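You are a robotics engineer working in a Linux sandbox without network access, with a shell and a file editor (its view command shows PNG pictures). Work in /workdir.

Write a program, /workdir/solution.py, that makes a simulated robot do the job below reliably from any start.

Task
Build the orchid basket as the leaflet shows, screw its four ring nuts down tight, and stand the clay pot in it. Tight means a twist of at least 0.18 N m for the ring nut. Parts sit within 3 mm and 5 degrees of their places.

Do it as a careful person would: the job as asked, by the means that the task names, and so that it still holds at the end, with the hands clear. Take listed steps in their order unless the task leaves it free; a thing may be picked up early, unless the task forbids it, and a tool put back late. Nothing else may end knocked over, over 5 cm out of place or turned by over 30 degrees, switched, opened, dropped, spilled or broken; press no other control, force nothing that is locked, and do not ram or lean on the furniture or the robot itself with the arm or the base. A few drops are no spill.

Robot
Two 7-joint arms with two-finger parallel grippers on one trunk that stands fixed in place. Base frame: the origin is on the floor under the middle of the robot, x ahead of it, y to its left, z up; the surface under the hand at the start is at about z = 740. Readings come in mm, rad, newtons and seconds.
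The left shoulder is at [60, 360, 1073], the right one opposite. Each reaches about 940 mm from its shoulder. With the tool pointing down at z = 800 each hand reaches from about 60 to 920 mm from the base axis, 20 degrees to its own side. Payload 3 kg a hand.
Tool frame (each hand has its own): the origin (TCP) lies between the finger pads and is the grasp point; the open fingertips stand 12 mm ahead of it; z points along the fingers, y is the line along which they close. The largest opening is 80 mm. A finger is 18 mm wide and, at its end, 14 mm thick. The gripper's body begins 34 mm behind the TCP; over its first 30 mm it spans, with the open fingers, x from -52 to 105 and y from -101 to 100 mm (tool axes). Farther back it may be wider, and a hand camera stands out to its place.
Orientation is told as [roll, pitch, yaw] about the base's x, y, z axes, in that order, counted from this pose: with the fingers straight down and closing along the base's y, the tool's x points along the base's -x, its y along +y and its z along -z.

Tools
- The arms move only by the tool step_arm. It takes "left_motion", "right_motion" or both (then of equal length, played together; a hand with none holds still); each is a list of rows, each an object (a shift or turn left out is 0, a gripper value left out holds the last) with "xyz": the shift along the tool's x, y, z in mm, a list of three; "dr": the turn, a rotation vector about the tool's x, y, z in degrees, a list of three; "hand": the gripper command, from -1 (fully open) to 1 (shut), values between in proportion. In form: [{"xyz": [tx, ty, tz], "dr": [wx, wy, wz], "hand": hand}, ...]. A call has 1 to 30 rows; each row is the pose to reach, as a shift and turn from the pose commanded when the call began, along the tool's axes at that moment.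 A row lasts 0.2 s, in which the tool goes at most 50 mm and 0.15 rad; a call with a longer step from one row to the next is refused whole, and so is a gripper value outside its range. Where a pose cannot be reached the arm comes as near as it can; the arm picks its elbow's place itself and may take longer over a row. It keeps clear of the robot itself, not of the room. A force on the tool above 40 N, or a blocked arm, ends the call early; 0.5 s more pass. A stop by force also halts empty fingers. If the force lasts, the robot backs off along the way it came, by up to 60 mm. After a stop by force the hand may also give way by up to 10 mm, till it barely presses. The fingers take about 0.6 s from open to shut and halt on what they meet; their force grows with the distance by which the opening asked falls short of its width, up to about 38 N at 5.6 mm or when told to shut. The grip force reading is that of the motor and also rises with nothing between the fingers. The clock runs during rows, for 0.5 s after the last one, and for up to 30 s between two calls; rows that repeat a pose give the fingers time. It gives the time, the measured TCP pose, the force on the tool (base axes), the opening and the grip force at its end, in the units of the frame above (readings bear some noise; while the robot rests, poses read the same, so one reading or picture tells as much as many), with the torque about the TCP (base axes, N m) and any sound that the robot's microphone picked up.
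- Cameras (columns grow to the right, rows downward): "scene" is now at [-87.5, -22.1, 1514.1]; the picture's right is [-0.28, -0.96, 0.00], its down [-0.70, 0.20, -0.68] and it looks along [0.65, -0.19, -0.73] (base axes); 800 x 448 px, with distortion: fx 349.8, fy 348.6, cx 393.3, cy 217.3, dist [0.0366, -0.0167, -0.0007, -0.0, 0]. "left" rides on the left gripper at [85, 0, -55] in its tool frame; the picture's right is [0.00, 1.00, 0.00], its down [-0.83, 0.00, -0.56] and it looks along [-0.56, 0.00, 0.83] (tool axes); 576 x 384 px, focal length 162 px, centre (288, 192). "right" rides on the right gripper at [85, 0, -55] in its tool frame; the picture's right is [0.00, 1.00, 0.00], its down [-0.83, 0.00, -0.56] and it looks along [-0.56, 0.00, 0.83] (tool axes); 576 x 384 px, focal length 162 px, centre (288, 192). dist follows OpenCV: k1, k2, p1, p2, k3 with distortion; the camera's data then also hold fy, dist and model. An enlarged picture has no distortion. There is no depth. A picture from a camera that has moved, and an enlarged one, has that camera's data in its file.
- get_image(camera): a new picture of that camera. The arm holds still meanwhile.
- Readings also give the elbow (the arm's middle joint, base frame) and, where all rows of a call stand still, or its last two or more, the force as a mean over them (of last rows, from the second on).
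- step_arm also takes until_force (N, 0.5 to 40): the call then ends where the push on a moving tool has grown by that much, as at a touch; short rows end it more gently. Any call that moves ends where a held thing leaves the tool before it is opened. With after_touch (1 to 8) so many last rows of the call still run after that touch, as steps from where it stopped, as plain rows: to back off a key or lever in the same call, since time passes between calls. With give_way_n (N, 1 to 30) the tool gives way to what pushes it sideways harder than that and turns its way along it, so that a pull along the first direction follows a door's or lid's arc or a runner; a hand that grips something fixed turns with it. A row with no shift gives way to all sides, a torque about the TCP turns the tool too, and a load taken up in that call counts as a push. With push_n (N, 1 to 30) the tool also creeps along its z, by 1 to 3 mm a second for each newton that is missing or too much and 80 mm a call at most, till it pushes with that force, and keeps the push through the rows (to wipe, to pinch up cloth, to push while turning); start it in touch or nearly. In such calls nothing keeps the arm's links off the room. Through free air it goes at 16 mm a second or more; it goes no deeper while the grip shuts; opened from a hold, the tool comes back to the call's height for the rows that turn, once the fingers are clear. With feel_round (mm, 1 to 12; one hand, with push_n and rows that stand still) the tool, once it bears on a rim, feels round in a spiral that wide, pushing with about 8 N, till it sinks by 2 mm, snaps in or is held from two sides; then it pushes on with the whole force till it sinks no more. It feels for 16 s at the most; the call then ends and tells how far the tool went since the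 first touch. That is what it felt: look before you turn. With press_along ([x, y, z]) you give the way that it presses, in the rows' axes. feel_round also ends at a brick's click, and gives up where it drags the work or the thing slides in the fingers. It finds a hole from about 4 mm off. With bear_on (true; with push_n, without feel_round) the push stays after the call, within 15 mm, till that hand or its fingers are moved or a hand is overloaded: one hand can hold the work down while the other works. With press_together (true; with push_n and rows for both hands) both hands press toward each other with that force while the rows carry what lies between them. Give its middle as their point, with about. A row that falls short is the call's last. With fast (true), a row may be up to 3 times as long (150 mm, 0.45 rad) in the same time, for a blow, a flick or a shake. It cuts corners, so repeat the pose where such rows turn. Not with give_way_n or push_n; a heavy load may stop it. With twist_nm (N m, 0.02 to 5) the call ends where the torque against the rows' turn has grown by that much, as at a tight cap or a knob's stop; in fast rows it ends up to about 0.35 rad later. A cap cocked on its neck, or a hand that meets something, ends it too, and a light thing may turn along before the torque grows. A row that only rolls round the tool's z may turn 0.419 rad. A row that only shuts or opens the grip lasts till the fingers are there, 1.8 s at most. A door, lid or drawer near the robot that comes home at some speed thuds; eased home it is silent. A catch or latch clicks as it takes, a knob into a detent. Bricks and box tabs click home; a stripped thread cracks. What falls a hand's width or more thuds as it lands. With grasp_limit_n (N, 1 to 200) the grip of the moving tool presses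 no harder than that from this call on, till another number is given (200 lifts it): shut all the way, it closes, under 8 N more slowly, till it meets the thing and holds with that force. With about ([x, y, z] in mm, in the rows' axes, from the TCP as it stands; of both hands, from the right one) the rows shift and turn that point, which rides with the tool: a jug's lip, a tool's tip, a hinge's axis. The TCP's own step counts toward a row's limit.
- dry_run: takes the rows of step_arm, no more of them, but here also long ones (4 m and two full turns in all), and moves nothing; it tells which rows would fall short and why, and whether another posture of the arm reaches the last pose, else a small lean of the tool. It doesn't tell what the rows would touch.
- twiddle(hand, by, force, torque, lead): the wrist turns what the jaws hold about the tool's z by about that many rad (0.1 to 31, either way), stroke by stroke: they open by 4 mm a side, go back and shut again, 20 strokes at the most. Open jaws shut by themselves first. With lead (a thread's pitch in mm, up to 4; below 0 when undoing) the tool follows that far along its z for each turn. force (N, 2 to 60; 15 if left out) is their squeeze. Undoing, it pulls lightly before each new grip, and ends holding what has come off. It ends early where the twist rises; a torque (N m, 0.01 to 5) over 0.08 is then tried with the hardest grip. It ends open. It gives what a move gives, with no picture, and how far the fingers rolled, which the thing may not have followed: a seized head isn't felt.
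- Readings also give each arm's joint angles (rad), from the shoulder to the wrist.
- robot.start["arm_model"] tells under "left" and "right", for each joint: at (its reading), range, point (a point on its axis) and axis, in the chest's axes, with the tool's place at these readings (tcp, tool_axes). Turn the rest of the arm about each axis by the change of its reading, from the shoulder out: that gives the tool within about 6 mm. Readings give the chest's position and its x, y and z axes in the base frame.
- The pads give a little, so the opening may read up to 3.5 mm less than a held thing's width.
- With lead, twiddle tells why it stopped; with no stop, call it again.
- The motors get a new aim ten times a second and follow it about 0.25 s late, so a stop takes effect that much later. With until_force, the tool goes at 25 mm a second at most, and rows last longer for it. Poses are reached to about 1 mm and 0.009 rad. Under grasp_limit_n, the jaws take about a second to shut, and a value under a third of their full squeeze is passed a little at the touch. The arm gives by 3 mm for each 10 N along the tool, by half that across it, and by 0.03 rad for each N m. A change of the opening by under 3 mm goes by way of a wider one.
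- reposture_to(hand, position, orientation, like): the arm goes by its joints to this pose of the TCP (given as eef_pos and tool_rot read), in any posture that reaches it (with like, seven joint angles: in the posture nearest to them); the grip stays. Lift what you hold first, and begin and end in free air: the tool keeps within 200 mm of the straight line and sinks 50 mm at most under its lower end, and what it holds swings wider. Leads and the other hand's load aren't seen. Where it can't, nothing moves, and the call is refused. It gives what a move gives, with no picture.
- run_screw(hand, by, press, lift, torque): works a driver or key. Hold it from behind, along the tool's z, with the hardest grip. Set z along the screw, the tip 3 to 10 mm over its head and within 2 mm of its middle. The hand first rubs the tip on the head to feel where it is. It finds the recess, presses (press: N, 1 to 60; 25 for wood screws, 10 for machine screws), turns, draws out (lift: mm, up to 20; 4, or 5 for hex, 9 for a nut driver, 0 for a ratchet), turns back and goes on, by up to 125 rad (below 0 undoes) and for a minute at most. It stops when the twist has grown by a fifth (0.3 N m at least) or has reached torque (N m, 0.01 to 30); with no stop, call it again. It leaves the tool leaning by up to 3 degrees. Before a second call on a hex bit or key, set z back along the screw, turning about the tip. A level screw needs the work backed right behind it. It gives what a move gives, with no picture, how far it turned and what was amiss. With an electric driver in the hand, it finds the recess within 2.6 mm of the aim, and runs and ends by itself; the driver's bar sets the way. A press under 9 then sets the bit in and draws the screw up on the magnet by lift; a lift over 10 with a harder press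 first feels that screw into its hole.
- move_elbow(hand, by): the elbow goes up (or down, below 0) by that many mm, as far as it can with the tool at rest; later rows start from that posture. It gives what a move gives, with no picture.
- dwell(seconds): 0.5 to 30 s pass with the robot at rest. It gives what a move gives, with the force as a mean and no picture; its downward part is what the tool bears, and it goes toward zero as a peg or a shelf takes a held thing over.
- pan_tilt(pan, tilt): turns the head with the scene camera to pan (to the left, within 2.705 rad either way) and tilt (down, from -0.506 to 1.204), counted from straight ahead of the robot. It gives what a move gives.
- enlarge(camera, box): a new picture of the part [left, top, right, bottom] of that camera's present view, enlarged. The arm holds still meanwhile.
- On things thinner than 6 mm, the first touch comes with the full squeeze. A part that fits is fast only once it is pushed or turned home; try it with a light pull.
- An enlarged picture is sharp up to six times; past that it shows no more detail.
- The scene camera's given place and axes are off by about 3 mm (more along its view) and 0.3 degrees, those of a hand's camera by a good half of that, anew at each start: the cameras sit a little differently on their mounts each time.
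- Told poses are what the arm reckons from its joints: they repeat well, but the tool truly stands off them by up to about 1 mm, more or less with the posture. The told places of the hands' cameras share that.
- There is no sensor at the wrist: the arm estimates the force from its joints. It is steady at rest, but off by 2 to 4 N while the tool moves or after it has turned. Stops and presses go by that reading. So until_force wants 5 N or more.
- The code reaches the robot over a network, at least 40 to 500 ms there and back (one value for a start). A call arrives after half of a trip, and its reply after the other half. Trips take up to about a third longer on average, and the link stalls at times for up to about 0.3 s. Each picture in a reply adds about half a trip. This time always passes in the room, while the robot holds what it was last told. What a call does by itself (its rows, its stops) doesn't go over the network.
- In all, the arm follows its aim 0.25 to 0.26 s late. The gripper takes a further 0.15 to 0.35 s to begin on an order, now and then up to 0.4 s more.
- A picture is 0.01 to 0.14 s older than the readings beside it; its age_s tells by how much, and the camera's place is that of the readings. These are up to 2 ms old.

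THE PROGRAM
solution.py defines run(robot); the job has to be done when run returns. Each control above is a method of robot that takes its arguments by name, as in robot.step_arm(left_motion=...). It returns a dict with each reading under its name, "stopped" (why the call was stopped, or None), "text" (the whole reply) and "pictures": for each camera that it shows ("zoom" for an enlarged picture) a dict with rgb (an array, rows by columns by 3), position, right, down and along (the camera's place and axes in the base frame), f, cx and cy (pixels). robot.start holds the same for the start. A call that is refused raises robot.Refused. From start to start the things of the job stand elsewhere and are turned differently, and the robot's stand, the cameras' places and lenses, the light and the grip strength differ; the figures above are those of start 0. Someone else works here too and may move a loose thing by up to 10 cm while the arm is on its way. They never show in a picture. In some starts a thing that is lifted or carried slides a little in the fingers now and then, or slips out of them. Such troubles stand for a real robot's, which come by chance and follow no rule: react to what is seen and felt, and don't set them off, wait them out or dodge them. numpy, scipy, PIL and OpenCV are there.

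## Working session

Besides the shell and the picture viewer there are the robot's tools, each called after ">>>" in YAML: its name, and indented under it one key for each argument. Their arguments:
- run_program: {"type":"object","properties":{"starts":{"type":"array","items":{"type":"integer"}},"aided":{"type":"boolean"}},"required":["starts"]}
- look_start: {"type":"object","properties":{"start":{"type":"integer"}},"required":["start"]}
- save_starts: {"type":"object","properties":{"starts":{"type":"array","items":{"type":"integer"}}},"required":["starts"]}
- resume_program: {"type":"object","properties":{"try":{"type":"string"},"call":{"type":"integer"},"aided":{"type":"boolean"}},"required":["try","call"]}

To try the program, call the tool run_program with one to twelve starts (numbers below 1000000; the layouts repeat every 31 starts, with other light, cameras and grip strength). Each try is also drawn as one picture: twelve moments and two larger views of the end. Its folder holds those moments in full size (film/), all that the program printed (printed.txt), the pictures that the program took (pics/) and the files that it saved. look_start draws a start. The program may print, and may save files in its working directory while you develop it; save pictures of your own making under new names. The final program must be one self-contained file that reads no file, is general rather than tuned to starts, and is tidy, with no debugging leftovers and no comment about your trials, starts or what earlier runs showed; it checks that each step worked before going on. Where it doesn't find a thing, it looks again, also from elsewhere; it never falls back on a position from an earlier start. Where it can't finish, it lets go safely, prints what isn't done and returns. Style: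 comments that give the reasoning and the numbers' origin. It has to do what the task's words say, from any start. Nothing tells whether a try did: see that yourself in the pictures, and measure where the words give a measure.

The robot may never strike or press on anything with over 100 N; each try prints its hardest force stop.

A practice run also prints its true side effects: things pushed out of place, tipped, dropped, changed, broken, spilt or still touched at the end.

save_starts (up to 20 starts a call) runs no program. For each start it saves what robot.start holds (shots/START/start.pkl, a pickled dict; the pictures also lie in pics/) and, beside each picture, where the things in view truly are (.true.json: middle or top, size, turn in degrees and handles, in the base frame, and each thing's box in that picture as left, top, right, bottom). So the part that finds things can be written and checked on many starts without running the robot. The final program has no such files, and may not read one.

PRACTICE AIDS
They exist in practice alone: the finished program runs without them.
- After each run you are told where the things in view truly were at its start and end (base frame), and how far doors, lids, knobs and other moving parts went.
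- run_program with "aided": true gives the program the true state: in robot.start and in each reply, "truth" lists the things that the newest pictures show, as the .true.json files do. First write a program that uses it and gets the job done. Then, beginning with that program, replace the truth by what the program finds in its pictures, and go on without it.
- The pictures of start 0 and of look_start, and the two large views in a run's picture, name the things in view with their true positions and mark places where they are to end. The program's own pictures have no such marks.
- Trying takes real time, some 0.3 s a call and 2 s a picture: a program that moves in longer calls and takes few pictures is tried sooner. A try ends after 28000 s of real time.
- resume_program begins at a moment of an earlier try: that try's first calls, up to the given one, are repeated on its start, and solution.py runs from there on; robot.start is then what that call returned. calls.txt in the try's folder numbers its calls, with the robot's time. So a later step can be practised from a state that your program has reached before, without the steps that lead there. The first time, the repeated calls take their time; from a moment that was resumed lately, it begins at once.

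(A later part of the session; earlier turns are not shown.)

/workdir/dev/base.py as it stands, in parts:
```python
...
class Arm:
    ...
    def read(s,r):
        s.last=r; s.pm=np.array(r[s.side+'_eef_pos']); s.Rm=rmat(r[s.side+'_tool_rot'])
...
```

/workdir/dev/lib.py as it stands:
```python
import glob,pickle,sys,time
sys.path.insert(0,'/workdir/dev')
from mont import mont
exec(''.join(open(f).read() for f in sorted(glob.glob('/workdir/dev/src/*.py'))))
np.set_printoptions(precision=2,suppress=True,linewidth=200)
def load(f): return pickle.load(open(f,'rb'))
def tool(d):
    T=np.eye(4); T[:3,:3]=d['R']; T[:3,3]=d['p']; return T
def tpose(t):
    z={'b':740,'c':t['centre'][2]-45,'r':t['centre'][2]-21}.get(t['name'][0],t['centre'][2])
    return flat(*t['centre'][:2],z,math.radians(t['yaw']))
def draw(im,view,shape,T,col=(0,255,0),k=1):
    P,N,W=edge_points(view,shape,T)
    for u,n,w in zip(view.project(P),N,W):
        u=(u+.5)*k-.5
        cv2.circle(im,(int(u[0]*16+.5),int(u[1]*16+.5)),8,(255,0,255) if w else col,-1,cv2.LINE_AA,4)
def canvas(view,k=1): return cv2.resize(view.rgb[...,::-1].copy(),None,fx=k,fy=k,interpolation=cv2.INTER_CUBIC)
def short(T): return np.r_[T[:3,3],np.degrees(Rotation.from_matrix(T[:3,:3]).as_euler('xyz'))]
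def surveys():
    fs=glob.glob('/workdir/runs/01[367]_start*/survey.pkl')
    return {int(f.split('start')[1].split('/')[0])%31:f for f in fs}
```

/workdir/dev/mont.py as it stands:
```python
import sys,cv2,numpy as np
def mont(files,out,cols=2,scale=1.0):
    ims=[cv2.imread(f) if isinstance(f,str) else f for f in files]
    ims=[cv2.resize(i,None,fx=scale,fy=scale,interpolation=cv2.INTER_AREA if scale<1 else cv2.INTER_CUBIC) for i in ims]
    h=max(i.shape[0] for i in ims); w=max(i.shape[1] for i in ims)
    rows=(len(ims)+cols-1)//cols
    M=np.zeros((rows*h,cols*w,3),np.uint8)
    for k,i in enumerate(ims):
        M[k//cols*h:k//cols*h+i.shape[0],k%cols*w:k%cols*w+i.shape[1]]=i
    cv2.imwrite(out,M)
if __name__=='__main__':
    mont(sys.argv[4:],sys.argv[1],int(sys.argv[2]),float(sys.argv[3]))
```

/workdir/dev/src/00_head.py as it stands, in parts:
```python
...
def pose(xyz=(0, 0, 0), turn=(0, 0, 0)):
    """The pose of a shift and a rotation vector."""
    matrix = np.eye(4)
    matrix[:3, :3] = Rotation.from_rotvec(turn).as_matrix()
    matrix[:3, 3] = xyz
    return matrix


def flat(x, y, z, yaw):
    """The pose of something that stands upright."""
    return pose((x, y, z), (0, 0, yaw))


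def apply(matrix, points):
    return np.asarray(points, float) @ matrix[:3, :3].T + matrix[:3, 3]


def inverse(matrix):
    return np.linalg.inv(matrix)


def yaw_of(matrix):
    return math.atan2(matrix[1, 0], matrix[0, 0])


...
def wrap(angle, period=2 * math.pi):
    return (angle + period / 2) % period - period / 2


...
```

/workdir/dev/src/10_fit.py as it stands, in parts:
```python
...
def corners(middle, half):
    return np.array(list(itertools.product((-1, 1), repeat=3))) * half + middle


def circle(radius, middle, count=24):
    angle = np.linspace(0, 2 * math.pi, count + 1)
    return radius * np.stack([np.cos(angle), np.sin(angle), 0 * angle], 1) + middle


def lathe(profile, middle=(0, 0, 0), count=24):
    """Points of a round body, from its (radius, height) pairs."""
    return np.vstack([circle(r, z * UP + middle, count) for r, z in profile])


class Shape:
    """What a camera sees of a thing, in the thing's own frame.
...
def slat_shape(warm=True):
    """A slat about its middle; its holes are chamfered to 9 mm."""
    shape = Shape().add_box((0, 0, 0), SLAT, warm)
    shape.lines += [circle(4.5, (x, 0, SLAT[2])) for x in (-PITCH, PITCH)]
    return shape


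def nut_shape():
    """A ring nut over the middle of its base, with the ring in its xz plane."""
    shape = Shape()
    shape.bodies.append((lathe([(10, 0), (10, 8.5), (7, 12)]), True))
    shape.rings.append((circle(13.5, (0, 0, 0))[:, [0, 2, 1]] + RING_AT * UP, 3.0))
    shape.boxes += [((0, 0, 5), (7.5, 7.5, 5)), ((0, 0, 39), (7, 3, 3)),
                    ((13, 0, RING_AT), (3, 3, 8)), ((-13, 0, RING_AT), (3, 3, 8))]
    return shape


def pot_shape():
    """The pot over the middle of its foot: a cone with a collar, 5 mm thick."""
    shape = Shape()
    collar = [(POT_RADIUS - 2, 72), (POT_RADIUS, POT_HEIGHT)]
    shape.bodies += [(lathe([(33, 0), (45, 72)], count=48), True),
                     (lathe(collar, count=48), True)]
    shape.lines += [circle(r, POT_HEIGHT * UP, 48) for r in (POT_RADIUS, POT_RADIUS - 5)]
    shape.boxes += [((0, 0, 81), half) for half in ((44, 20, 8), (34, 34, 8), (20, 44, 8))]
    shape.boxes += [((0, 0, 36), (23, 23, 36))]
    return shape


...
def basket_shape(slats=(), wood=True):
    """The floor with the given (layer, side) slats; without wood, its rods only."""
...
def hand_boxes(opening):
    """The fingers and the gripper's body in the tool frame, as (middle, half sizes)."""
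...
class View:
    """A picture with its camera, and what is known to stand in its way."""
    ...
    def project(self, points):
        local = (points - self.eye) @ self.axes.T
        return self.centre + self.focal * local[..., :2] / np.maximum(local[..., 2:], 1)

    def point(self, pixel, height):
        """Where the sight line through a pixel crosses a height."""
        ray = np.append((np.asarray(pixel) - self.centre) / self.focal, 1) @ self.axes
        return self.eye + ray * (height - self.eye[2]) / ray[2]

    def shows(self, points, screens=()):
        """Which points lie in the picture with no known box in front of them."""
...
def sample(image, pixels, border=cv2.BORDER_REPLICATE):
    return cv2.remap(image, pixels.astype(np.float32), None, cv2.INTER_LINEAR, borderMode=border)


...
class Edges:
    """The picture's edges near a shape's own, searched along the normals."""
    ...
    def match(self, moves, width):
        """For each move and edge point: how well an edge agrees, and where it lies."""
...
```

View /workdir/v/m1.png

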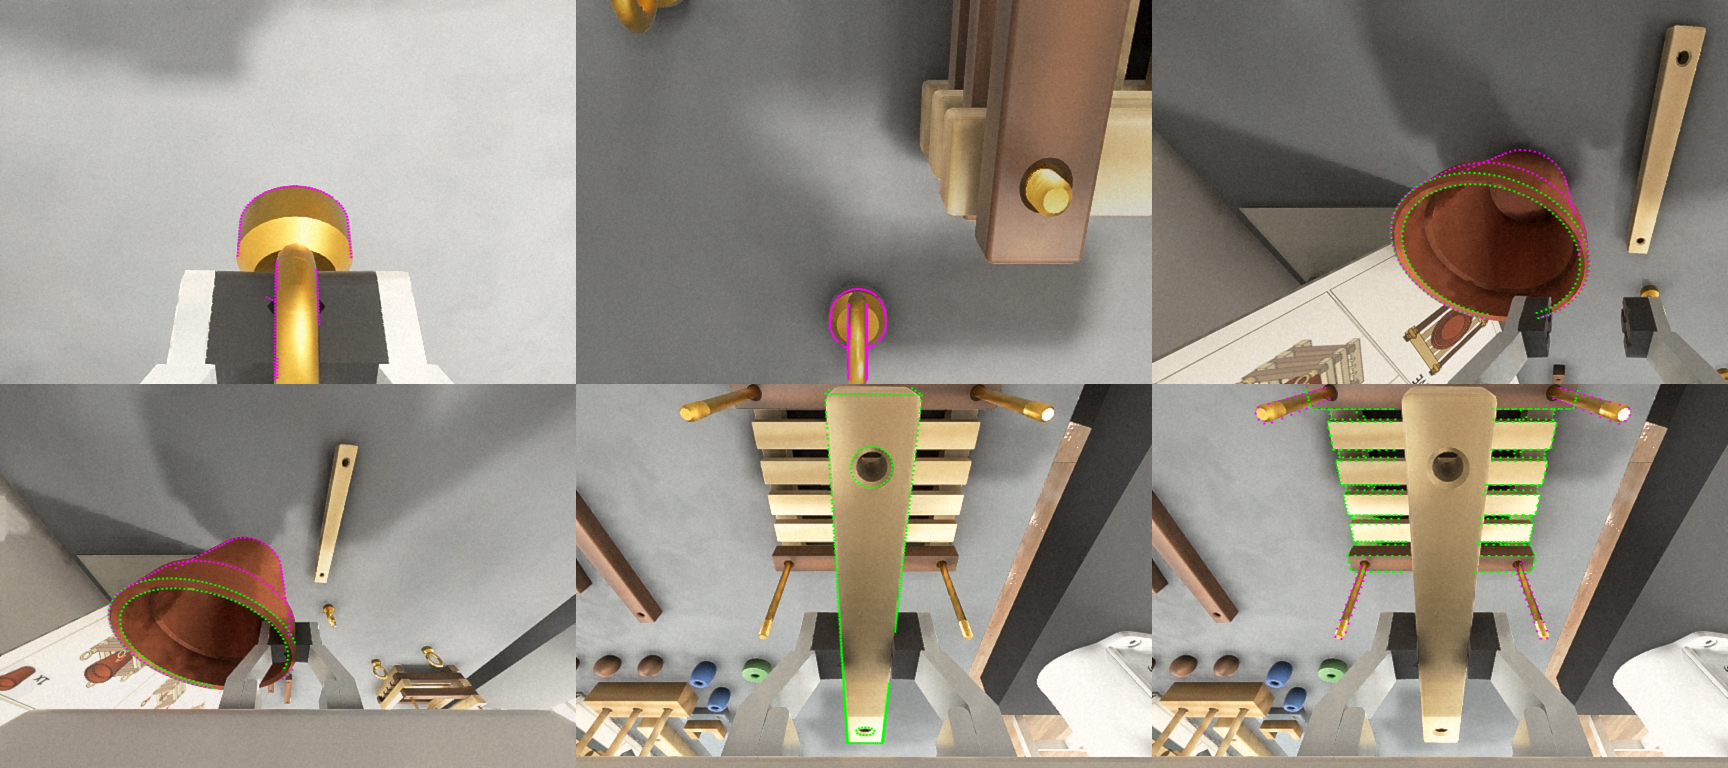

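```bash
cd /workdir/dev; cat > t2.py <<'E'
from lib import *
from scipy.optimize import minimize
def near(d,n,p): return min((t for t in d['truth'] if t['name'].endswith(n)),key=lambda t:np.linalg.norm(np.array(t['centre'])-p))
def nut(r,h,r2,h2,R,t,zc):
    s=Shape(); s.bodies.append((lathe([(r,0),(r,h),(r2,h2)],count=32),True)); s.lines.append(circle(r,(0,0,h)))
    s.rings.append((circle(R,(0,0,0),48)[:,[0,2,1]]+zc*UP,t)); s.boxes+=[((0,0,4),(6.5,6.5,4))]; return s
def pot(r0,r1,z1,r2,r3,t):
    s=pot_shape(); s.bodies=[(lathe([(r0,0),(r1,z1)],count=48),True),(lathe([(r2,z1),(r3,90)],count=48),True)]; s.lines=[circle(r,90*UP,48) for r in(r3,r3-t)]; return s
def data(fs,n):
    out=[]
    for f,op in fs:
        d=load(f'/workdir/runs/{f}.pkl'); T=tool(d); v=View(d['pic'],[(T,hand_boxes(op))]); t=near(d,n,v.point((288,192),760) if op>10 else d['p']); T0=tpose(t); T0[2,3]-=1.4; out.append((v,T0))
    return out
def tune(mk,x,D,span,step):
    def q(x):
        s=mk(*x); r=0
        for v,T in D:
            F,_=fit(v,s,T,span); e=Edges(v,s,F,np.zeros(6)); r+=e.match(np.zeros((1,6)),1.0)[0].mean()
        return r/len(D)
    x=np.array(x,float); b=q(x)
    for st in step:
        for i in range(len(x)):
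            for sg in(1,-1):
                while 1:
                    y=x.copy(); y[i]+=sg*st; c=q(y)
                    if c>b: x,b=y,c
                    else: break
        print(x,b)
    return x
D=data([('009_start30/nutheld',6),('009_start30/nutpre',40),('006_start30/nut0',80),('006_start30/nut1',80)],'nut')
x=tune(nut,(9.5,8.5,7,12,13.5,3,25.5),D,(4,4,0,0,0,.1),(.5,.25)); ims=[]
for v,T in D:
    F,q=fit(v,nut(*x),T,(4,4,0,0,0,.1)); print(short(T),short(F),q); im=canvas(v); draw(im,v,nut(*x),F); u=v.project(F[:3,3]+20*UP).astype(int); im=cv2.getRectSubPix(im,(220,220),(int(u[0]),int(min(u[1],274)))); ims.append(cv2.resize(im,None,fx=2,fy=2))
mont(ims,'/workdir/v/m1.png',4,1)
D=data([('009_start30/pot0',40),('009_start30/pot1',40),('009_start30/pot2',5)],'pot')
tune(pot,(33,45,72,48,50,5),D,(5,5,0,.05,.05,0),(1,.5))
E
python3 t2.py
```

```text
[10.   9.   6.5 12.  12.5  3.  25. ] 0.556995213088473
[10.    8.75  6.5  12.   12.5   3.   25.  ] 0.5612710200417986
[508.  -29.  868.6   0.    0.    0. ] [510.44 -27.83 868.6    0.    -0.    -0.82] 0.5981699046064967
[508.  -31.  738.6   0.    0.    0. ] [509.14 -30.07 738.6   -0.     0.    -0.88] 0.6911118613575776
[508.  -31.  738.6   0.    0.    0. ] [509.5  -32.85 738.6   -0.    -0.     0.85] 0.535752620817428
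[508.  -31.  738.6   0.    0.    0. ] [506.52 -28.35 738.6    0.     0.     0.21] 0.6455543294683943
[34. 44. 72. 49. 50.  5.] 0.7533023851332604
[34.  44.5 71.  49.  50.   5. ] 0.7651267925929245
```

View /workdir/v/m1.png

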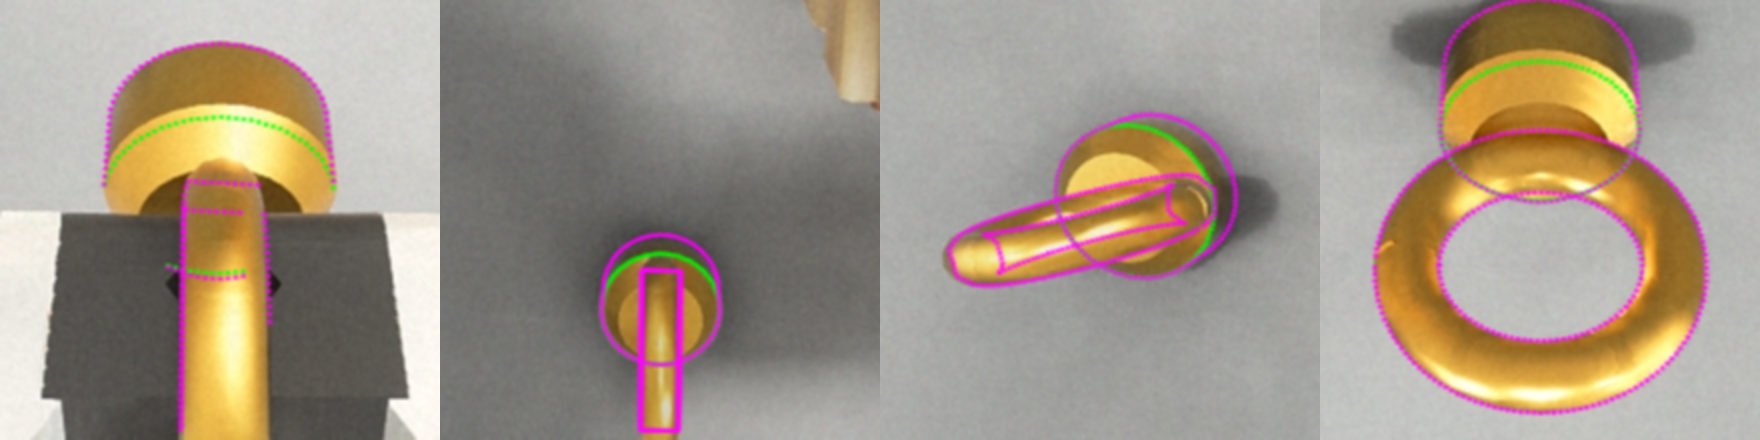

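```bash
cd /workdir/dev; sed -i 's/s.lines.append(circle(r,(0,0,h)))/s.lines+=[circle(r,(0,0,h)),circle(r2,(0,0,h2))]/; s/(9.5,8.5,7,12,13.5,3,25.5)/(9.8,7,7,11,12.5,3,25.5)/; /^D=data(\[(.009_start30.pot0/,$d' t2.py; sed -i 's/s.boxes+=\[((0,0,4),(6.5,6.5,4))\]/s.boxes+=[((0,0,4),(6.5,6.5,4))]+[((R*math.sin(a),0,zc+R*math.cos(a)),(2.3,2.6,2.3)) for a in np.arange(20)*math.pi\/10]/' t2.py; python3 t2.py
cat > t3.py <<'E'
from lib import *
S=surveys(); ims=[]
for l in (8,4,17,21):
    D=load(S[l]); 
    for k in (2,3):
        v=View(D[k]['pic']); t=v.tones; t=cv2.GaussianBlur(t,(0,0),.7)
        m=np.median(t[20:200,100:480].reshape(-1,3),0)
        g=np.hypot(cv2.Sobel(v.tones[...,0],-1,1,0),cv2.Sobel(v.tones[...,0],-1,0,1))/4
        im=np.clip(np.dstack([g*1500,128+(t[...,2]-m[2])*900,128+(t[...,1]-m[1])*900]),0,255).astype(np.uint8)
        ims+=[canvas(v)[::-1,::-1],im[::-1,::-1]]
mont(ims,'/workdir/v/m2.png',4,.8)
E
python3 t3.py
```

```text
[ 9.8  7.5  7.  12.  12.5  3.  25.5] 0.6593638229271552
[ 9.8   7.5   7.   12.   12.25  3.   25.5 ] 0.6630618142435402
[508.  -29.  868.6   0.    0.    0. ] [510.03 -27.87 868.6    0.    -0.    -0.87] 0.7434676865347709
[508.  -31.  738.6   0.    0.    0. ] [509.86 -30.09 738.6    0.    -0.    -0.76] 0.7352252205747061
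[508.  -31.  738.6   0.    0.    0. ] [508.75 -32.95 738.6   -0.     0.     0.94] 0.7120536232772405
[508.  -31.  738.6   0.    0.    0. ] [506.53 -28.87 738.6   -0.     0.     0.1 ] 0.7224309668697002
```

View /workdir/v/m2.png

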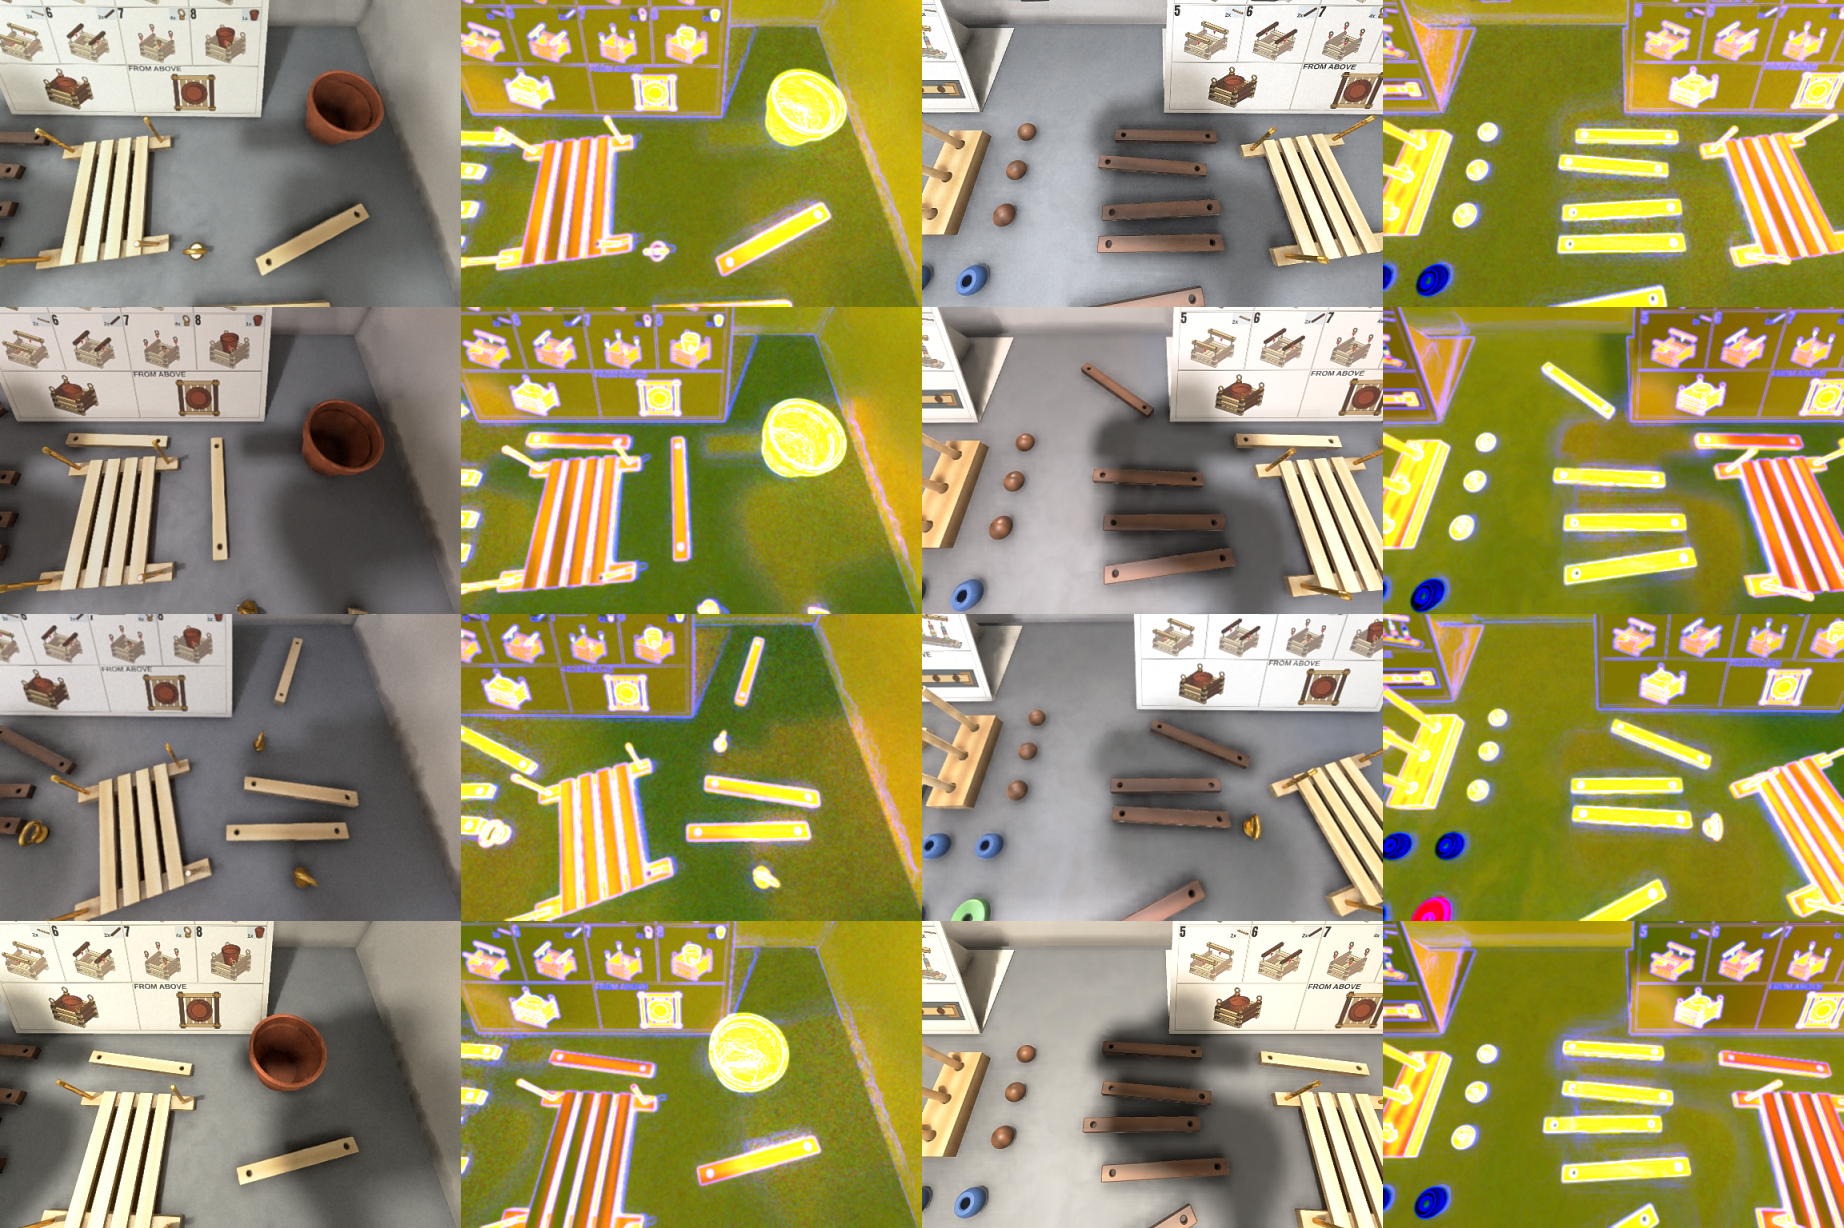

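```bash
cd /workdir/dev; python3 - <<'E'
import re
f='src/10_fit.py'; s=open(f).read()
a=s.index("    shape.bodies.append((lathe([(10, 0)"); b=s.index("    return shape",a)
s=s[:a]+'''    base = [(9.8, 0), (9.8, 7.5), (7, 12)]
    shape.bodies.append((lathe(base, count=32), True))
    shape.lines += [circle(radius, height * UP) for radius, height in base[1:]]
    ring = circle(12.5, (0, 0, 0), 40)[:, [0, 2, 1]] + RING_AT * UP
    shape.rings.append((ring, 3.0))
    shape.boxes += [((0, 0, 4), (6.5, 6.5, 4))] + [(at, (2.3, 2.6, 2.3)) for at in ring[1::2]]
'''+s[b:]
s=s.replace("collar = [(POT_RADIUS - 2, 72)","collar = [(POT_RADIUS - 1, 71)").replace("[(33, 0), (45, 72)]","[(34, 0), (44.5, 71)]")
open(f,'w').write(s)
E
cat > t4.py <<'E'
from lib import *
from scipy.optimize import least_squares
S=surveys()
# leaflet lean and size from hand-picked corners of the sheet, layout 4 and 17
for l,k,pts in ((17,2,None),(4,3,None),(8,2,None)):
    v=View(load(S[l])[k]['pic']); g=v.tones[...,0]
    e=cv2.Canny(np.clip((g-3)*90,0,255).astype(np.uint8),40,90)
    L=cv2.HoughLinesP(e[230:],1,np.pi/720,50,minLineLength=80,maxLineGap=6)[:,0]+[0,230,0,230]
    for a in L:
        p,q=v.point(a[:2],740),v.point(a[2:],740)
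        if p[0]>q[0]: p,q=q,p
        d=q-p
        if abs(d[0])>abs(d[1]):
            H=v.eye[2]-740; t=d[0]/d[1]*(p[1]-v.eye[1])/H-(p[0]-v.eye[0])/H
            print(l,p[:2],q[:2],'lean',round(math.degrees(math.atan(t)),1))
# tones on parts
import collections
A=collections.defaultdict(list)
for l,f in S.items():
    D=load(f); T=D[-1]['truth']
    for d in D:
        v=View(d['pic']); m=np.median(v.tones[::4,::4].reshape(-1,3),0)
        for t in d['truth']:
            F=tpose(t); n=t['name']
            P={'d':[[x,0,8] for x in range(-50,51,10)],'p':[[x,0,8] for x in range(-50,51,10)],'r':[[0,0,z] for z in(5,10,12,38)]+[[12,0,25],[-12,0,25]],'c':[[x,y,80] for x in(-30,0,30) for y in(-20,20)],'b':[[x,y,24] for x in(-39,-13,13,39) for y in(-40,0,40)]}[n[0]]
            P=apply(F,P)
            if v.shows(P).all(): A[n].append(np.median(sample(v.tones,v.project(P)[None])[0],0)-m)
for n,a in A.items():
    a=np.array(a); print(n,len(a)); 
    for nm,c in (('lum',a[:,0]),('yel',a[:,1]),('red',a[:,2]),('y-r',a[:,1]-a[:,2])): print('   ',nm,np.percentile(c,[0,2,10,50,90,98,100]))
E
python3 t4.py
```

```text
17 [ 850.55 -260.51] [1113.09 -261.64] lean -27.1
4 [826.85 101.24] [1018.9   100.35] lean 86.0
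4 [826.93 426.4 ] [1016.54  425.43] lean -89.6
4 [843.67 439.65] [1010.63  557.51] lean 29.9
8 [ 820.54 -312.  ] [1109.85 -349.34] lean 27.9
8 [ 809.27 -528.85] [1029.03 -527.92] lean -89.6
8 [ 861.97 -330.39] [1022.07 -396.65] lean -7.4
dark slat 281
    lum [-0.98 -0.92 -0.82 -0.37 -0.07  0.06  0.14]
    yel [0.15 0.18 0.24 0.33 0.41 0.46 0.49]
    red [0.15 0.18 0.21 0.27 0.31 0.33 0.35]
    y-r [-0.03 -0.    0.02  0.07  0.11  0.13  0.15]
pale slat 174
    lum [-0.25 -0.17 -0.1   0.22  0.4   0.48  0.58]
    yel [-0.04 -0.02  0.12  0.33  0.4   0.42  0.43]
    red [-0.05 -0.03 -0.01  0.12  0.18  0.19  0.2 ]
    y-r [-0.03 -0.    0.12  0.21  0.24  0.25  0.27]
ring nut 221
    lum [-0.96 -0.8  -0.68 -0.39 -0.03  0.08  0.33]
    yel [0.02 0.32 0.54 0.74 0.89 1.01 1.09]
    red [-0.    0.09  0.17  0.23  0.28  0.32  0.35]
    y-r [0.03 0.23 0.36 0.52 0.61 0.69 0.75]
basket floor 68
    lum [0.13 0.2  0.26 0.41 0.54 0.56 0.58]
    yel [-0.02 -0.01  0.05  0.15  0.27  0.32  0.33]
    red [-0.05 -0.04 -0.03  0.01  0.08  0.11  0.11]
    y-r [0.   0.02 0.06 0.13 0.22 0.24 0.25]
clay pot 31
    lum [-1.15 -1.13 -1.1  -0.76 -0.54 -0.49 -0.44]
    yel [0.51 0.51 0.51 0.56 0.6  0.62 0.62]
    red [0.52 0.52 0.53 0.55 0.58 0.58 0.58]
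    y-r [-0.03 -0.02 -0.01  0.02  0.04  0.05  0.05]
```

```bash
cd /workdir/dev; cat > src/20_survey.py <<'E'
# ---------------------------------------------------------------- finding things
SHAPES = {'dark': slat_shape(), 'pale': slat_shape(), 'nut': nut_shape(), 'pot': pot_shape()}
# A true fit explains 0.6 to 0.9 of a shape's edges, a chance one 0.4 at most.
GOOD_FIT = 0.5
LEAN = 0.26                 # a leaflet leans back on its flap by this much


class Part:
    """A loose part: its kind, its pose, and how well it was seen."""

    def __init__(self, kind, frame, quality=1.0):
        self.kind, self.frame, self.quality = kind, frame, quality

    def is_slat(self):
        return self.kind in LAYERS

    def solids(self):
        """Boxes round it, as (pose, half sizes)."""
        if self.is_slat():
            return [(self.frame, SLAT)]
        if self.kind == 'nut':
            return [(self.frame @ pose((0, 0, 6)), (9, 9, 6)),
                    (self.frame @ pose((0, 0, RING_AT)), (16, 3, 16))]
        return [(self.frame @ flat(0, 0, POT_HEIGHT / 2, k * math.pi / 4), (POT_RADIUS, 17, 45))
                for k in range(4)]


class Plan:
    """A picture redrawn as seen from straight above, for things at one height."""
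    CELL = 2.0

    def __init__(self, view, height):
        self.view, self.height = view, height
        rim = np.array([view.point(np.array(corner) * view.size, height)
                        for corner in itertools.product((0, 1), repeat=2)])
        low = np.maximum(rim.min(0)[:2], view.eye[:2] - 520)
        high = np.minimum(rim.max(0)[:2], view.eye[:2] + 520)
        self.x, self.y = (np.arange(a, b, self.CELL) for a, b in zip(low, high))
        self.points = np.stack(np.meshgrid(self.x, self.y, [height], indexing='ij'), -1)[:, :, 0]
        self.pixels = view.project(self.points)
        self.valid = ((self.pixels > 1) & (self.pixels < view.size - 2)).all(-1)

    def draw(self, image):
        return sample(image, self.pixels, cv2.BORDER_CONSTANT)

    def matches(self, mask, template, least, most):
        """The best (score, x, y, yaw) of a template of (x, y, half x, half y, weight)
        rectangles, each of which counts with the mean of the mask under it."""
        reach = max(math.hypot(abs(x) + dx, abs(y) + dy) for x, y, dx, dy, _ in template)
        axis = np.arange(-int(reach / self.CELL), int(reach / self.CELL) + 1) * self.CELL
        u, v = np.meshgrid(axis, axis, indexing='ij')
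        mask = self.draw(mask)
        yaws = np.arange(36) * math.pi / 36
        scores = []
        for yaw in yaws:
            a, b = u * math.cos(yaw) + v * math.sin(yaw), v * math.cos(yaw) - u * math.sin(yaw)
            kernel = np.zeros(u.shape, np.float32)
            for x, y, dx, dy, weight in template:
                inside = (abs(a - x) <= dx) & (abs(b - y) <= dy)
                kernel += inside * np.float32(weight / inside.sum())
            scores.append(cv2.filter2D(mask, -1, kernel, borderType=cv2.BORDER_CONSTANT))
        best, turn = np.max(scores, 0), np.argmax(scores, 0)
        peaks = np.argwhere((best > least) & (best >= cv2.dilate(best, np.ones((15, 15)))))
        return sorted(((best[i, j], self.x[i], self.y[j], yaws[turn[i, j]]) for i, j in peaks),
                      reverse=True)[:most]


class Sighting:
    """The search for the kit's parts in one picture of the table."""

    def __init__(self, view):
        self.view = view
        # The grey table fills most of any picture, so its tones are the medians.
        self.table = np.median(view.tones[::4, ::4].reshape(-1, 3), 0)
        self.light, self.yellow, self.red = cv2.split(view.tones - self.table)
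        # Wood is 0.15 to 0.45 yellower than the table; where the light burns pale
        # wood white, it still is a narrow bright strip.
        strips = cv2.morphologyEx(self.light, cv2.MORPH_TOPHAT, np.ones((31, 31)))
        self.wood = np.clip(np.maximum(self.yellow / 0.2, strips / 0.3), 0, 1)

    def slat_kind(self, frame):
        """Dark wood is as red as it is yellow; pale wood is yellower, or brighter."""
        points = apply(frame, [(x, y, SLAT[2]) for x in range(-55, 56, 5) for y in (-4, 4)])
        points = points[self.view.shows(points)]
        if not len(points):
            return None
        tones = sample(self.view.tones, self.view.project(points)[None])[0] - self.table
        light, yellow, red = np.median(tones, 0)
        return 'dark' if red > 0.6 * yellow and red > 0.1 + 0.1 * light else 'pale'

    def slats(self):
        template = [(0, 0, 76, 7, 1), (0, 20, 76, 3, -0.3), (0, -20, 76, 3, -0.3),
                    (91, 0, 5, 7, -0.2), (-91, 0, 5, 7, -0.2)]
        found = []
        for _, x, y, yaw in Plan(self.view, TABLE + 10).matches(self.wood, template, 0.45, 20):
            frame, quality = fit(self.view, SHAPES['pale'], flat(x, y, TABLE + SLAT[2], yaw),
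                                 (14, 6, 0, 0, 0, 0.07))
            kind = self.slat_kind(frame)
            if quality > GOOD_FIT and kind and self.whole(frame):
                found.append(Part(kind, frame, quality))
        return found

    def whole(self, frame):
        """Whether both ends of a slat are in the picture and show its holes."""
        scores = []
        for x in (-PITCH, PITCH):
            hole = Shape()
            hole.lines.append(circle(4, (x, 0, SLAT[2])))
            hole.boxes = [((0, 0, 0), SLAT)]
            if not self.view.shows(apply(frame, [(x * 1.2, 0, SLAT[2])])).all():
                return False
            scores.append(self.hole_depth(frame, x))
        return min(scores) > 0.08

    def hole_depth(self, frame, x):
        """How much a slat's top stands out, in tone, where a hole should be."""
        spots = [(x + dx, dy, SLAT[2]) for dx in (-2, 0, 2) for dy in (-2, 0, 2)]
        wood = [(x + dx, dy, SLAT[2]) for dx in (-9, 9) for dy in (-3, 0, 3)]
        spots, wood = (sample(self.view.tones, self.view.project(apply(frame, points))[None])[0]
                       for points in (spots, wood))
        return float(np.linalg.norm(spots - np.median(wood, 0), axis=1).max())

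    def spots(self, mask, height, size, least):
        """Places at a height where a mask is densest over about this size."""
        plan = Plan(self.view, height)
        dense = cv2.GaussianBlur(plan.draw(mask), (0, 0), size / 3 / plan.CELL)
        window = np.ones((int(size / plan.CELL) | 1,) * 2)
        peaks = np.argwhere((dense > least) & (dense >= cv2.dilate(dense, window)))
        return [plan.points[i, j, :2] for i, j in sorted(peaks, key=lambda p: -dense[p[0], p[1]])]

    def nut_at(self, x, y, reach):
        fits = [fit(self.view, SHAPES['nut'], flat(x, y, TABLE, k * math.pi / 5),
                    (reach, reach, 0, 0, 0, 0.32)) for k in range(5)]
        return Part('nut', *max(fits, key=lambda result: result[1]))

    def brass(self):
        """Brass is 0.3 to 0.7 more yellow than red, wood 0.27 at most."""
        return np.clip((self.yellow - self.red - 0.26) / 0.1, 0, 1)

    def nuts(self):
        found = [self.nut_at(x, y, 8) for x, y in self.spots(self.brass(), TABLE + 20, 24, 0.3)[:10]]
        return [nut for nut in found if nut.quality > GOOD_FIT]

    def pots(self):
        clay = np.clip((self.red - 0.36) / 0.08, 0, 1)      # clay 0.55, dark wood 0.35 at most
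        found = [Part('pot', *fit(self.view, SHAPES['pot'], flat(x, y, TABLE, 0), (22, 22, 0, 0, 0, 0)))
                 for x, y in self.spots(clay, TABLE + 65, 80, 0.5)[:2]]
        return [pot for pot in found if pot.quality > GOOD_FIT]

    def parts(self):
        return self.slats() + self.nuts() + self.pots()

    def basket(self, slats):
        """The pose of the basket with these slats on it, and the quality of the fit."""
        template = [(0, 0, 48, 75, 0.5), (0, 66, 80, 8, 0.25), (0, -66, 80, 8, 0.25),
                    (0, 98, 80, 6, -0.25), (0, -98, 80, 6, -0.25)]
        if slats:
            template += [(98, 0, 6, 80, -0.25), (-98, 0, 6, 80, -0.25)]
        else:
            template += [(68, 0, 12, 45, -0.25), (-68, 0, 12, 45, -0.25)]
        plan = Plan(self.view, TABLE + 20 + 4 * len(slats))
        shape, fits = basket_shape(slats), [(np.eye(4), 0.0)]
        for _, x, y, yaw in plan.matches(self.wood, template, 0.3, 3):
            # With slats on it, its outline no longer tells its four sides apart.
            for k in range(4 if slats else 1):
                fits.append(fit(self.view, shape, flat(x, y, TABLE, yaw + k * math.pi / 2),
                                (16, 16, 0, 0, 0, 0.12)))
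        return max(fits, key=lambda result: result[1])


def basket_solid(frame, height=ROD_TOP):
    return frame @ pose((0, 0, height / 2)), (80, 80, height / 2)


def covered(plan, solids, margin):
    """The cells of a plan that these boxes stand on or hide."""
    mask = np.zeros(plan.view.size[::-1], np.float32)
    for frame, half in solids:
        points = apply(frame, corners((0, 0, 0), np.add(half, margin)))
        if ((points - plan.view.eye) @ plan.view.axes[2]).min() > 10:
            hull = cv2.convexHull(np.rint(plan.view.project(points)).astype(np.int32))
            cv2.fillConvexPoly(mask, hull, 1)
    return plan.draw(mask) > 0


def step_along(image, axis, near, far):
    """The mean over cells near to far ahead, less that over those behind."""
    kernel = np.zeros(2 * far + 1)
    kernel[far + near:], kernel[:far - near + 1] = 1, -1
    return ndimage.correlate1d(image, kernel / (far - near + 1), axis=axis, mode='nearest')


def find_leaflets(sight, plan, hidden):
    """A leaflet's foot is a long sharp step from the table to brighter, grey paper."""
    light = plan.draw(sight.light)
    grey = plan.valid & ~hidden & (np.abs(plan.draw(sight.yellow)) < 0.2)
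    sure = cv2.erode(grey.astype(np.uint8), np.ones((9, 1))) > 0
    rise = step_along(light, 0, 1, 2)
    foot = sure & (rise > 0.1) & (rise > 0.55 * step_along(light, 0, 8, 12)) \
        & (step_along(light, 0, 3, 14) > 0.08) & (plan.x > 600)[:, None]
    foot = cv2.morphologyEx(foot.astype(np.uint8), cv2.MORPH_OPEN, np.ones((1, 9)))
    # Rods and the pot may stand before it and break the line.
    labels, count = ndimage.label(cv2.dilate(foot, np.ones((3, 21))))
    solids = []
    for label in range(1, count + 1):
        x, y = plan.points[(labels == label) & (foot > 0)][:, :2].T
        if np.ptp(y) < 50:
            continue
        slope, offset = np.polyfit(y, x, 1)
        if abs(slope) > 0.25:
            continue
        ends = [y.min(), y.max()]
        for end, way in enumerate((-1, 1)):     # an end behind a part may lie further on
            for _ in range(8):
                cell = (np.abs(plan.x - offset - slope * ends[end]).argmin(),
                        np.abs(plan.y - ends[end] - 5 * way).argmin())
                ends[end] += 5 * way * hidden[cell]
        middle = np.mean(ends)
        base = flat(offset + slope * middle, middle, TABLE, -math.atan(slope))
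        solids.append((base @ pose(turn=(0, LEAN, 0)) @ pose((50, 0, 150)),
                       (50, np.ptp(ends) / 2 + 3, 150)))
    return solids


def find_border(sight, plan, hidden, axis, limit):
    """The place, below limit on this axis, of the strongest long step in tone, where a
    wall or the floor begins, and its size.  Shadows are neither long nor coloured."""
    tones = np.where((plan.valid & ~hidden)[..., None], plan.draw(sight.view.tones), np.nan)
    step = np.abs(step_along(tones[..., 1], axis, 2, 6)) + 0.1 * np.abs(step_along(tones[..., 0], axis, 1, 2))
    step = np.moveaxis(step, axis, 0)
    places = (plan.x, plan.y)[axis]
    rows = np.flatnonzero((np.isfinite(step).sum(1) > 50) & (places < limit))
    if not len(rows):
        return 0.0, 0.0
    sizes = np.nanmedian(step[rows], 1)
    return sizes.max(), places[rows[sizes.argmax()]]


def find_strangers(sight, plan, hidden):
    """Boxes round all that is coloured and not ours.  From above, a thing seems to
    stretch away from the camera by as much as it is tall, which bounds its height."""
    odd = np.maximum(np.abs(plan.draw(sight.yellow)), np.abs(plan.draw(sight.red))) > 0.22
    odd = cv2.morphologyEx((odd & plan.valid & ~hidden).astype(np.uint8), cv2.MORPH_OPEN, np.ones((3, 3)))
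    labels, count = ndimage.label(odd)
    eye, solids = sight.view.eye, []
    for label in range(1, count + 1):
        points = plan.points[labels == label][:, :2]
        if len(points) < 25:
            continue
        away = np.hypot(*(points - eye[:2]).T)
        middle, size, angle = cv2.minAreaRect(points.astype(np.float32))
        # Little that lies on a table is much taller than it is wide.
        height = min((eye[2] - TABLE) * (1 - away.min() / away.max()), 1.5 * min(size), 140)
        solids.append((flat(*middle, TABLE + height / 2, math.radians(angle)),
                       (size[0] / 2, size[1] / 2, height / 2)))
    return solids


class Scene:
    """All that is known of the table."""

    def __init__(self):
        self.parts = []         # loose parts
        self.basket = None      # the floor's pose
        self.slats = []         # (layer, side) of the slats that are on
        self.nuts = []          # numbers of the rods that have their nut
        self.leaflets, self.strangers = [], []      # boxes that must not be touched
        self.wall = None        # y of the wall on the right
        self.front = None       # x from which on the table is known to bear

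    def add(self, parts):
        """Take in parts; of two sightings in one place the better one stays."""
        kept = []
        for part in sorted(self.parts + parts, key=lambda part: -part.quality):
            inside = self.basket is not None and \
                np.abs(apply(inverse(self.basket), part.frame[:3, 3])[:2]).max() < 78
            if not inside and not any(same_place(part, other) for other in kept):
                kept.append(part)
        self.parts = kept

    def survey(self, views):
        """Find the basket and the parts anew, and the first time their surroundings."""
        sights = [Sighting(view) for view in views]
        frame, quality = max((sight.basket(self.slats) for sight in sights), key=lambda r: r[1])
        if quality > GOOD_FIT:
            self.basket = frame
        self.parts = []
        self.add([part for sight in sights for part in sight.parts()])
        if self.wall is None:
            self.survey_room(sights)

    def survey_room(self, sights):
        ours = [solid for part in self.parts for solid in part.solids()]
        if self.basket is not None:
            ours += [basket_solid(self.basket, FLOOR_TOP)]
            ours += [(self.basket @ pose(rod + 53 * UP), (3, 3, 53)) for rod in RODS]
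        plans = [(sight, Plan(sight.view, TABLE)) for sight in sights]
        walls, fronts = [], []
        for sight, plan in plans:
            hidden = covered(plan, ours, 2)
            self.leaflets += find_leaflets(sight, plan, hidden)
            walls.append(find_border(sight, plan, hidden, 1, -450))
            fronts.append(find_border(sight, plan, hidden, 0, 400))
        # A wall is about 0.1 yellower than the table, the floor more; grain makes 0.02.
        size, self.wall = max(walls)
        if size < 0.04:
            self.wall = min(plan.y[0] for _, plan in plans)
        size, self.front = max(fronts)
        if size < 0.06:
            self.front = min(plan.x[0] for _, plan in plans)
        for sight, plan in plans:
            hidden = covered(plan, ours + self.leaflets, 6)
            hidden |= (plan.x < self.front + 6)[:, None] | (plan.y < self.wall + 12)
            self.strangers += find_strangers(sight, plan, hidden)


def same_place(part, other):
    """Whether two sightings overlap, so that they cannot both be true."""
    return clearance(part.solids(), other.solids()) < -4


def box_arrays(solids):
    frames = np.array([frame for frame, _ in solids])
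    return frames[:, :3, 3], frames[:, :3, :3], np.array([half for _, half in solids], float)


def separations(boxes, others):
    """The gap between each box and each other one (below 0 they overlap), as the
    widest one along their faces' normals and their edges' cross products."""
    (middle, axes, half), (middle2, axes2, half2) = boxes, others
    turn = np.einsum('aji,bjk->abik', axes, axes2)
    shift = np.einsum('aji,abj->abi', axes, middle2 - middle[:, None])
    size, half, half2 = np.abs(turn), half[:, None], half2[None]
    first = np.abs(shift) - half - (size * half2[:, :, None]).sum(3)
    second = np.abs((turn * shift[..., None]).sum(2)) - half2 - (size * half[..., None]).sum(2)
    i, j = [1, 2, 0], [2, 0, 1]
    cross = np.abs(shift[..., j, None] * turn[..., i, :] - shift[..., i, None] * turn[..., j, :]) \
        - half[..., i, None] * size[..., j, :] - half[..., j, None] * size[..., i, :] \
        - half2[..., None, i] * size[..., j] - half2[..., None, j] * size[..., i]
    length = np.sqrt(np.maximum(1 - turn ** 2, 0))
    cross = np.where(length > 0.05, cross / np.maximum(length, 0.05), -1e3)
    return np.maximum(np.maximum(first.max(2), second.max(2)), cross.max((2, 3)))


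def clearance(solids, others):
    if not solids or not others:
        return math.inf
    return separations(box_arrays(solids), box_arrays(others)).min()


E
cat > t5.py <<'E'
from lib import *
import multiprocessing as mp
cv2.setNumThreads(1)
S=surveys()
def one(l):
    D=load(S[l]); V=[View(d['pic']) for d in D]; sc=Scene(); t0=time.time(); sc.survey(V); dt=time.time()-t0
    T=[]
    for d in D:
        for t in d['truth']:
            if not any(t['centre']==o['centre'] for o in T): T.append(t)
    msg=[]; used=set(); errs=[]; qs=[]
    for t in T:
        F=tpose(t); k={'d':'dark','p':'pale','r':'nut','c':'pot','b':'b'}[t['name'][0]]
        if k=='b':
            e=(gap(F,sc.basket),abs(math.degrees(wrap(yaw_of(F)-yaw_of(sc.basket),math.pi)))) if sc.basket is not None else (999,0)
            if e[0]>6 or e[1]>2: msg.append(('basket',np.round(e)))
            continue
        c=[p for p in sc.parts if p.kind==k and gap(p.frame,F)<10]
        if not c: msg.append(('miss',k,t['centre'][:2])); continue
        p=c[0]; used.add(id(p)); a=abs(math.degrees(wrap(yaw_of(F)-yaw_of(p.frame),math.pi)))*(k!='pot'); errs.append(gap(p.frame,F)); qs.append(p.quality)
        if a>(20 if k=='nut' else 3): msg.append(('yaw',k,round(a)))
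    msg+=[('extra',p.kind,short(p.frame)[:2].round().tolist(),round(p.quality,2)) for p in sc.parts if id(p) not in used]
    pickle.dump((sc.__dict__|{'parts':[(p.kind,p.frame) for p in sc.parts]}),open(f'/workdir/v/sc{l}.pkl','wb'))
    return f'{l} {dt:.0f}s err {max(errs):.0f} q {min(qs):.2f} wall {sc.wall:.0f} front {sc.front:.0f} leaf {len(sc.leaflets)} str {len(sc.strangers)} {msg}'
if __name__=='__main__':
    L=[int(a) for a in sys.argv[1:]] or range(31)
    with mp.Pool(2) as P:
        for r in P.imap(one,L): print(r)
E
export OMP_NUM_THREADS=1 OPENBLAS_NUM_THREADS=1; python3 t5.py
```

```text
0 6s err 5 q 0.72 wall -628 front 285 leaf 8 str 16 [('miss', 'pale', [503.0, -534.0])]
1 6s err 3 q 0.68 wall -531 front 331 leaf 6 str 17 [('miss', 'pale', [660.0, 6.0]), ('extra', 'nut', [728.0, -232.0], 0.6)]
2 6s err 3 q 0.68 wall -528 front 285 leaf 8 str 14 []
3 6s err 3 q 0.68 wall -528 front 283 leaf 5 str 14 []
4 5s err 5 q 0.73 wall -523 front 283 leaf 6 str 13 []
5 5s err 3 q 0.69 wall -530 front 284 leaf 9 str 14 [('extra', 'nut', [581.0, -34.0], 0.65), ('extra', 'nut', [578.0, -93.0], 0.58)]
6 6s err 3 q 0.67 wall -532 front 284 leaf 5 str 18 [('miss', 'dark', [728.0, 132.0])]
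7 6s err 4 q 0.67 wall -530 front 283 leaf 4 str 13 [('yaw', 'nut', 36)]
8 6s err 3 q 0.76 wall -528 front 285 leaf 7 str 14 [('extra', 'nut', [807.0, -229.0], 0.51)]
9 6s err 3 q 0.72 wall -580 front 283 leaf 6 str 17 []
10 7s err 6 q 0.68 wall -585 front 284 leaf 8 str 18 [('miss', 'pale', [651.0, -337.0]), ('miss', 'nut', [492.0, -245.0])]
11 6s err 2 q 0.71 wall -528 front 283 leaf 7 str 14 []
12 6s err 6 q 0.68 wall -578 front 284 leaf 7 str 15 []
13 6s err 3 q 0.71 wall -629 front 285 leaf 6 str 16 [('miss', 'pale', [710.0, -535.0]), ('extra', 'nut', [574.0, 246.0], 0.51)]
14 6s err 3 q 0.63 wall -529 front 282 leaf 6 str 14 []
15 6s err 8 q 0.66 wall -524 front 283 leaf 6 str 14 [('yaw', 'nut', 34)]
16 6s err 5 q 0.71 wall -531 front 284 leaf 6 str 14 [('extra', 'nut', [728.0, 502.0], 0.55), ('extra', 'nut', [651.0, 55.0], 0.52)]
17 6s err 3 q 0.69 wall -529 front 283 leaf 8 str 14 [('extra', 'nut', [589.0, -80.0], 0.59)]
18 6s err 2 q 0.69 wall -530 front 281 leaf 6 str 15 []
19 6s err 4 q 0.72 wall -526 front 283 leaf 6 str 14 []
20 6s err 4 q 0.68 wall -531 front 284 leaf 6 str 14 []
21 6s err 3 q 0.66 wall -529 front 284 leaf 5 str 13 []
22 6s err 2 q 0.64 wall -527 front 282 leaf 7 str 15 [('miss', 'nut', [503.0, -231.0])]
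23 6s err 3 q 0.68 wall -529 front 283 leaf 7 str 15 []
24 6s err 2 q 0.58 wall -531 front 329 leaf 6 str 17 [('miss', 'dark', [830.0, 126.0]), ('yaw', 'nut', 31)]
25 6s err 4 q 0.68 wall -529 front 282 leaf 9 str 15 [('miss', 'nut', [510.0, -248.0])]
26 6s err 4 q 0.66 wall -583 front 283 leaf 7 str 15 []
27 6s err 4 q 0.67 wall -533 front 285 leaf 6 str 14 [('extra', 'nut', [734.0, 430.0], 0.58), ('extra', 'nut', [728.0, 510.0], 0.51)]
28 6s err 4 q 0.69 wall -582 front 332 leaf 6 str 13 [('extra', 'nut', [731.0, -263.0], 0.69)]
29 6s err 7 q 0.64 wall -575 front 284 leaf 9 str 15 [('basket', array([6., 0.]))]
30 7s err 2 q 0.59 wall -528 front 283 leaf 7 str 13 [('extra', 'nut', [727.0, 14.0], 0.51)]
```

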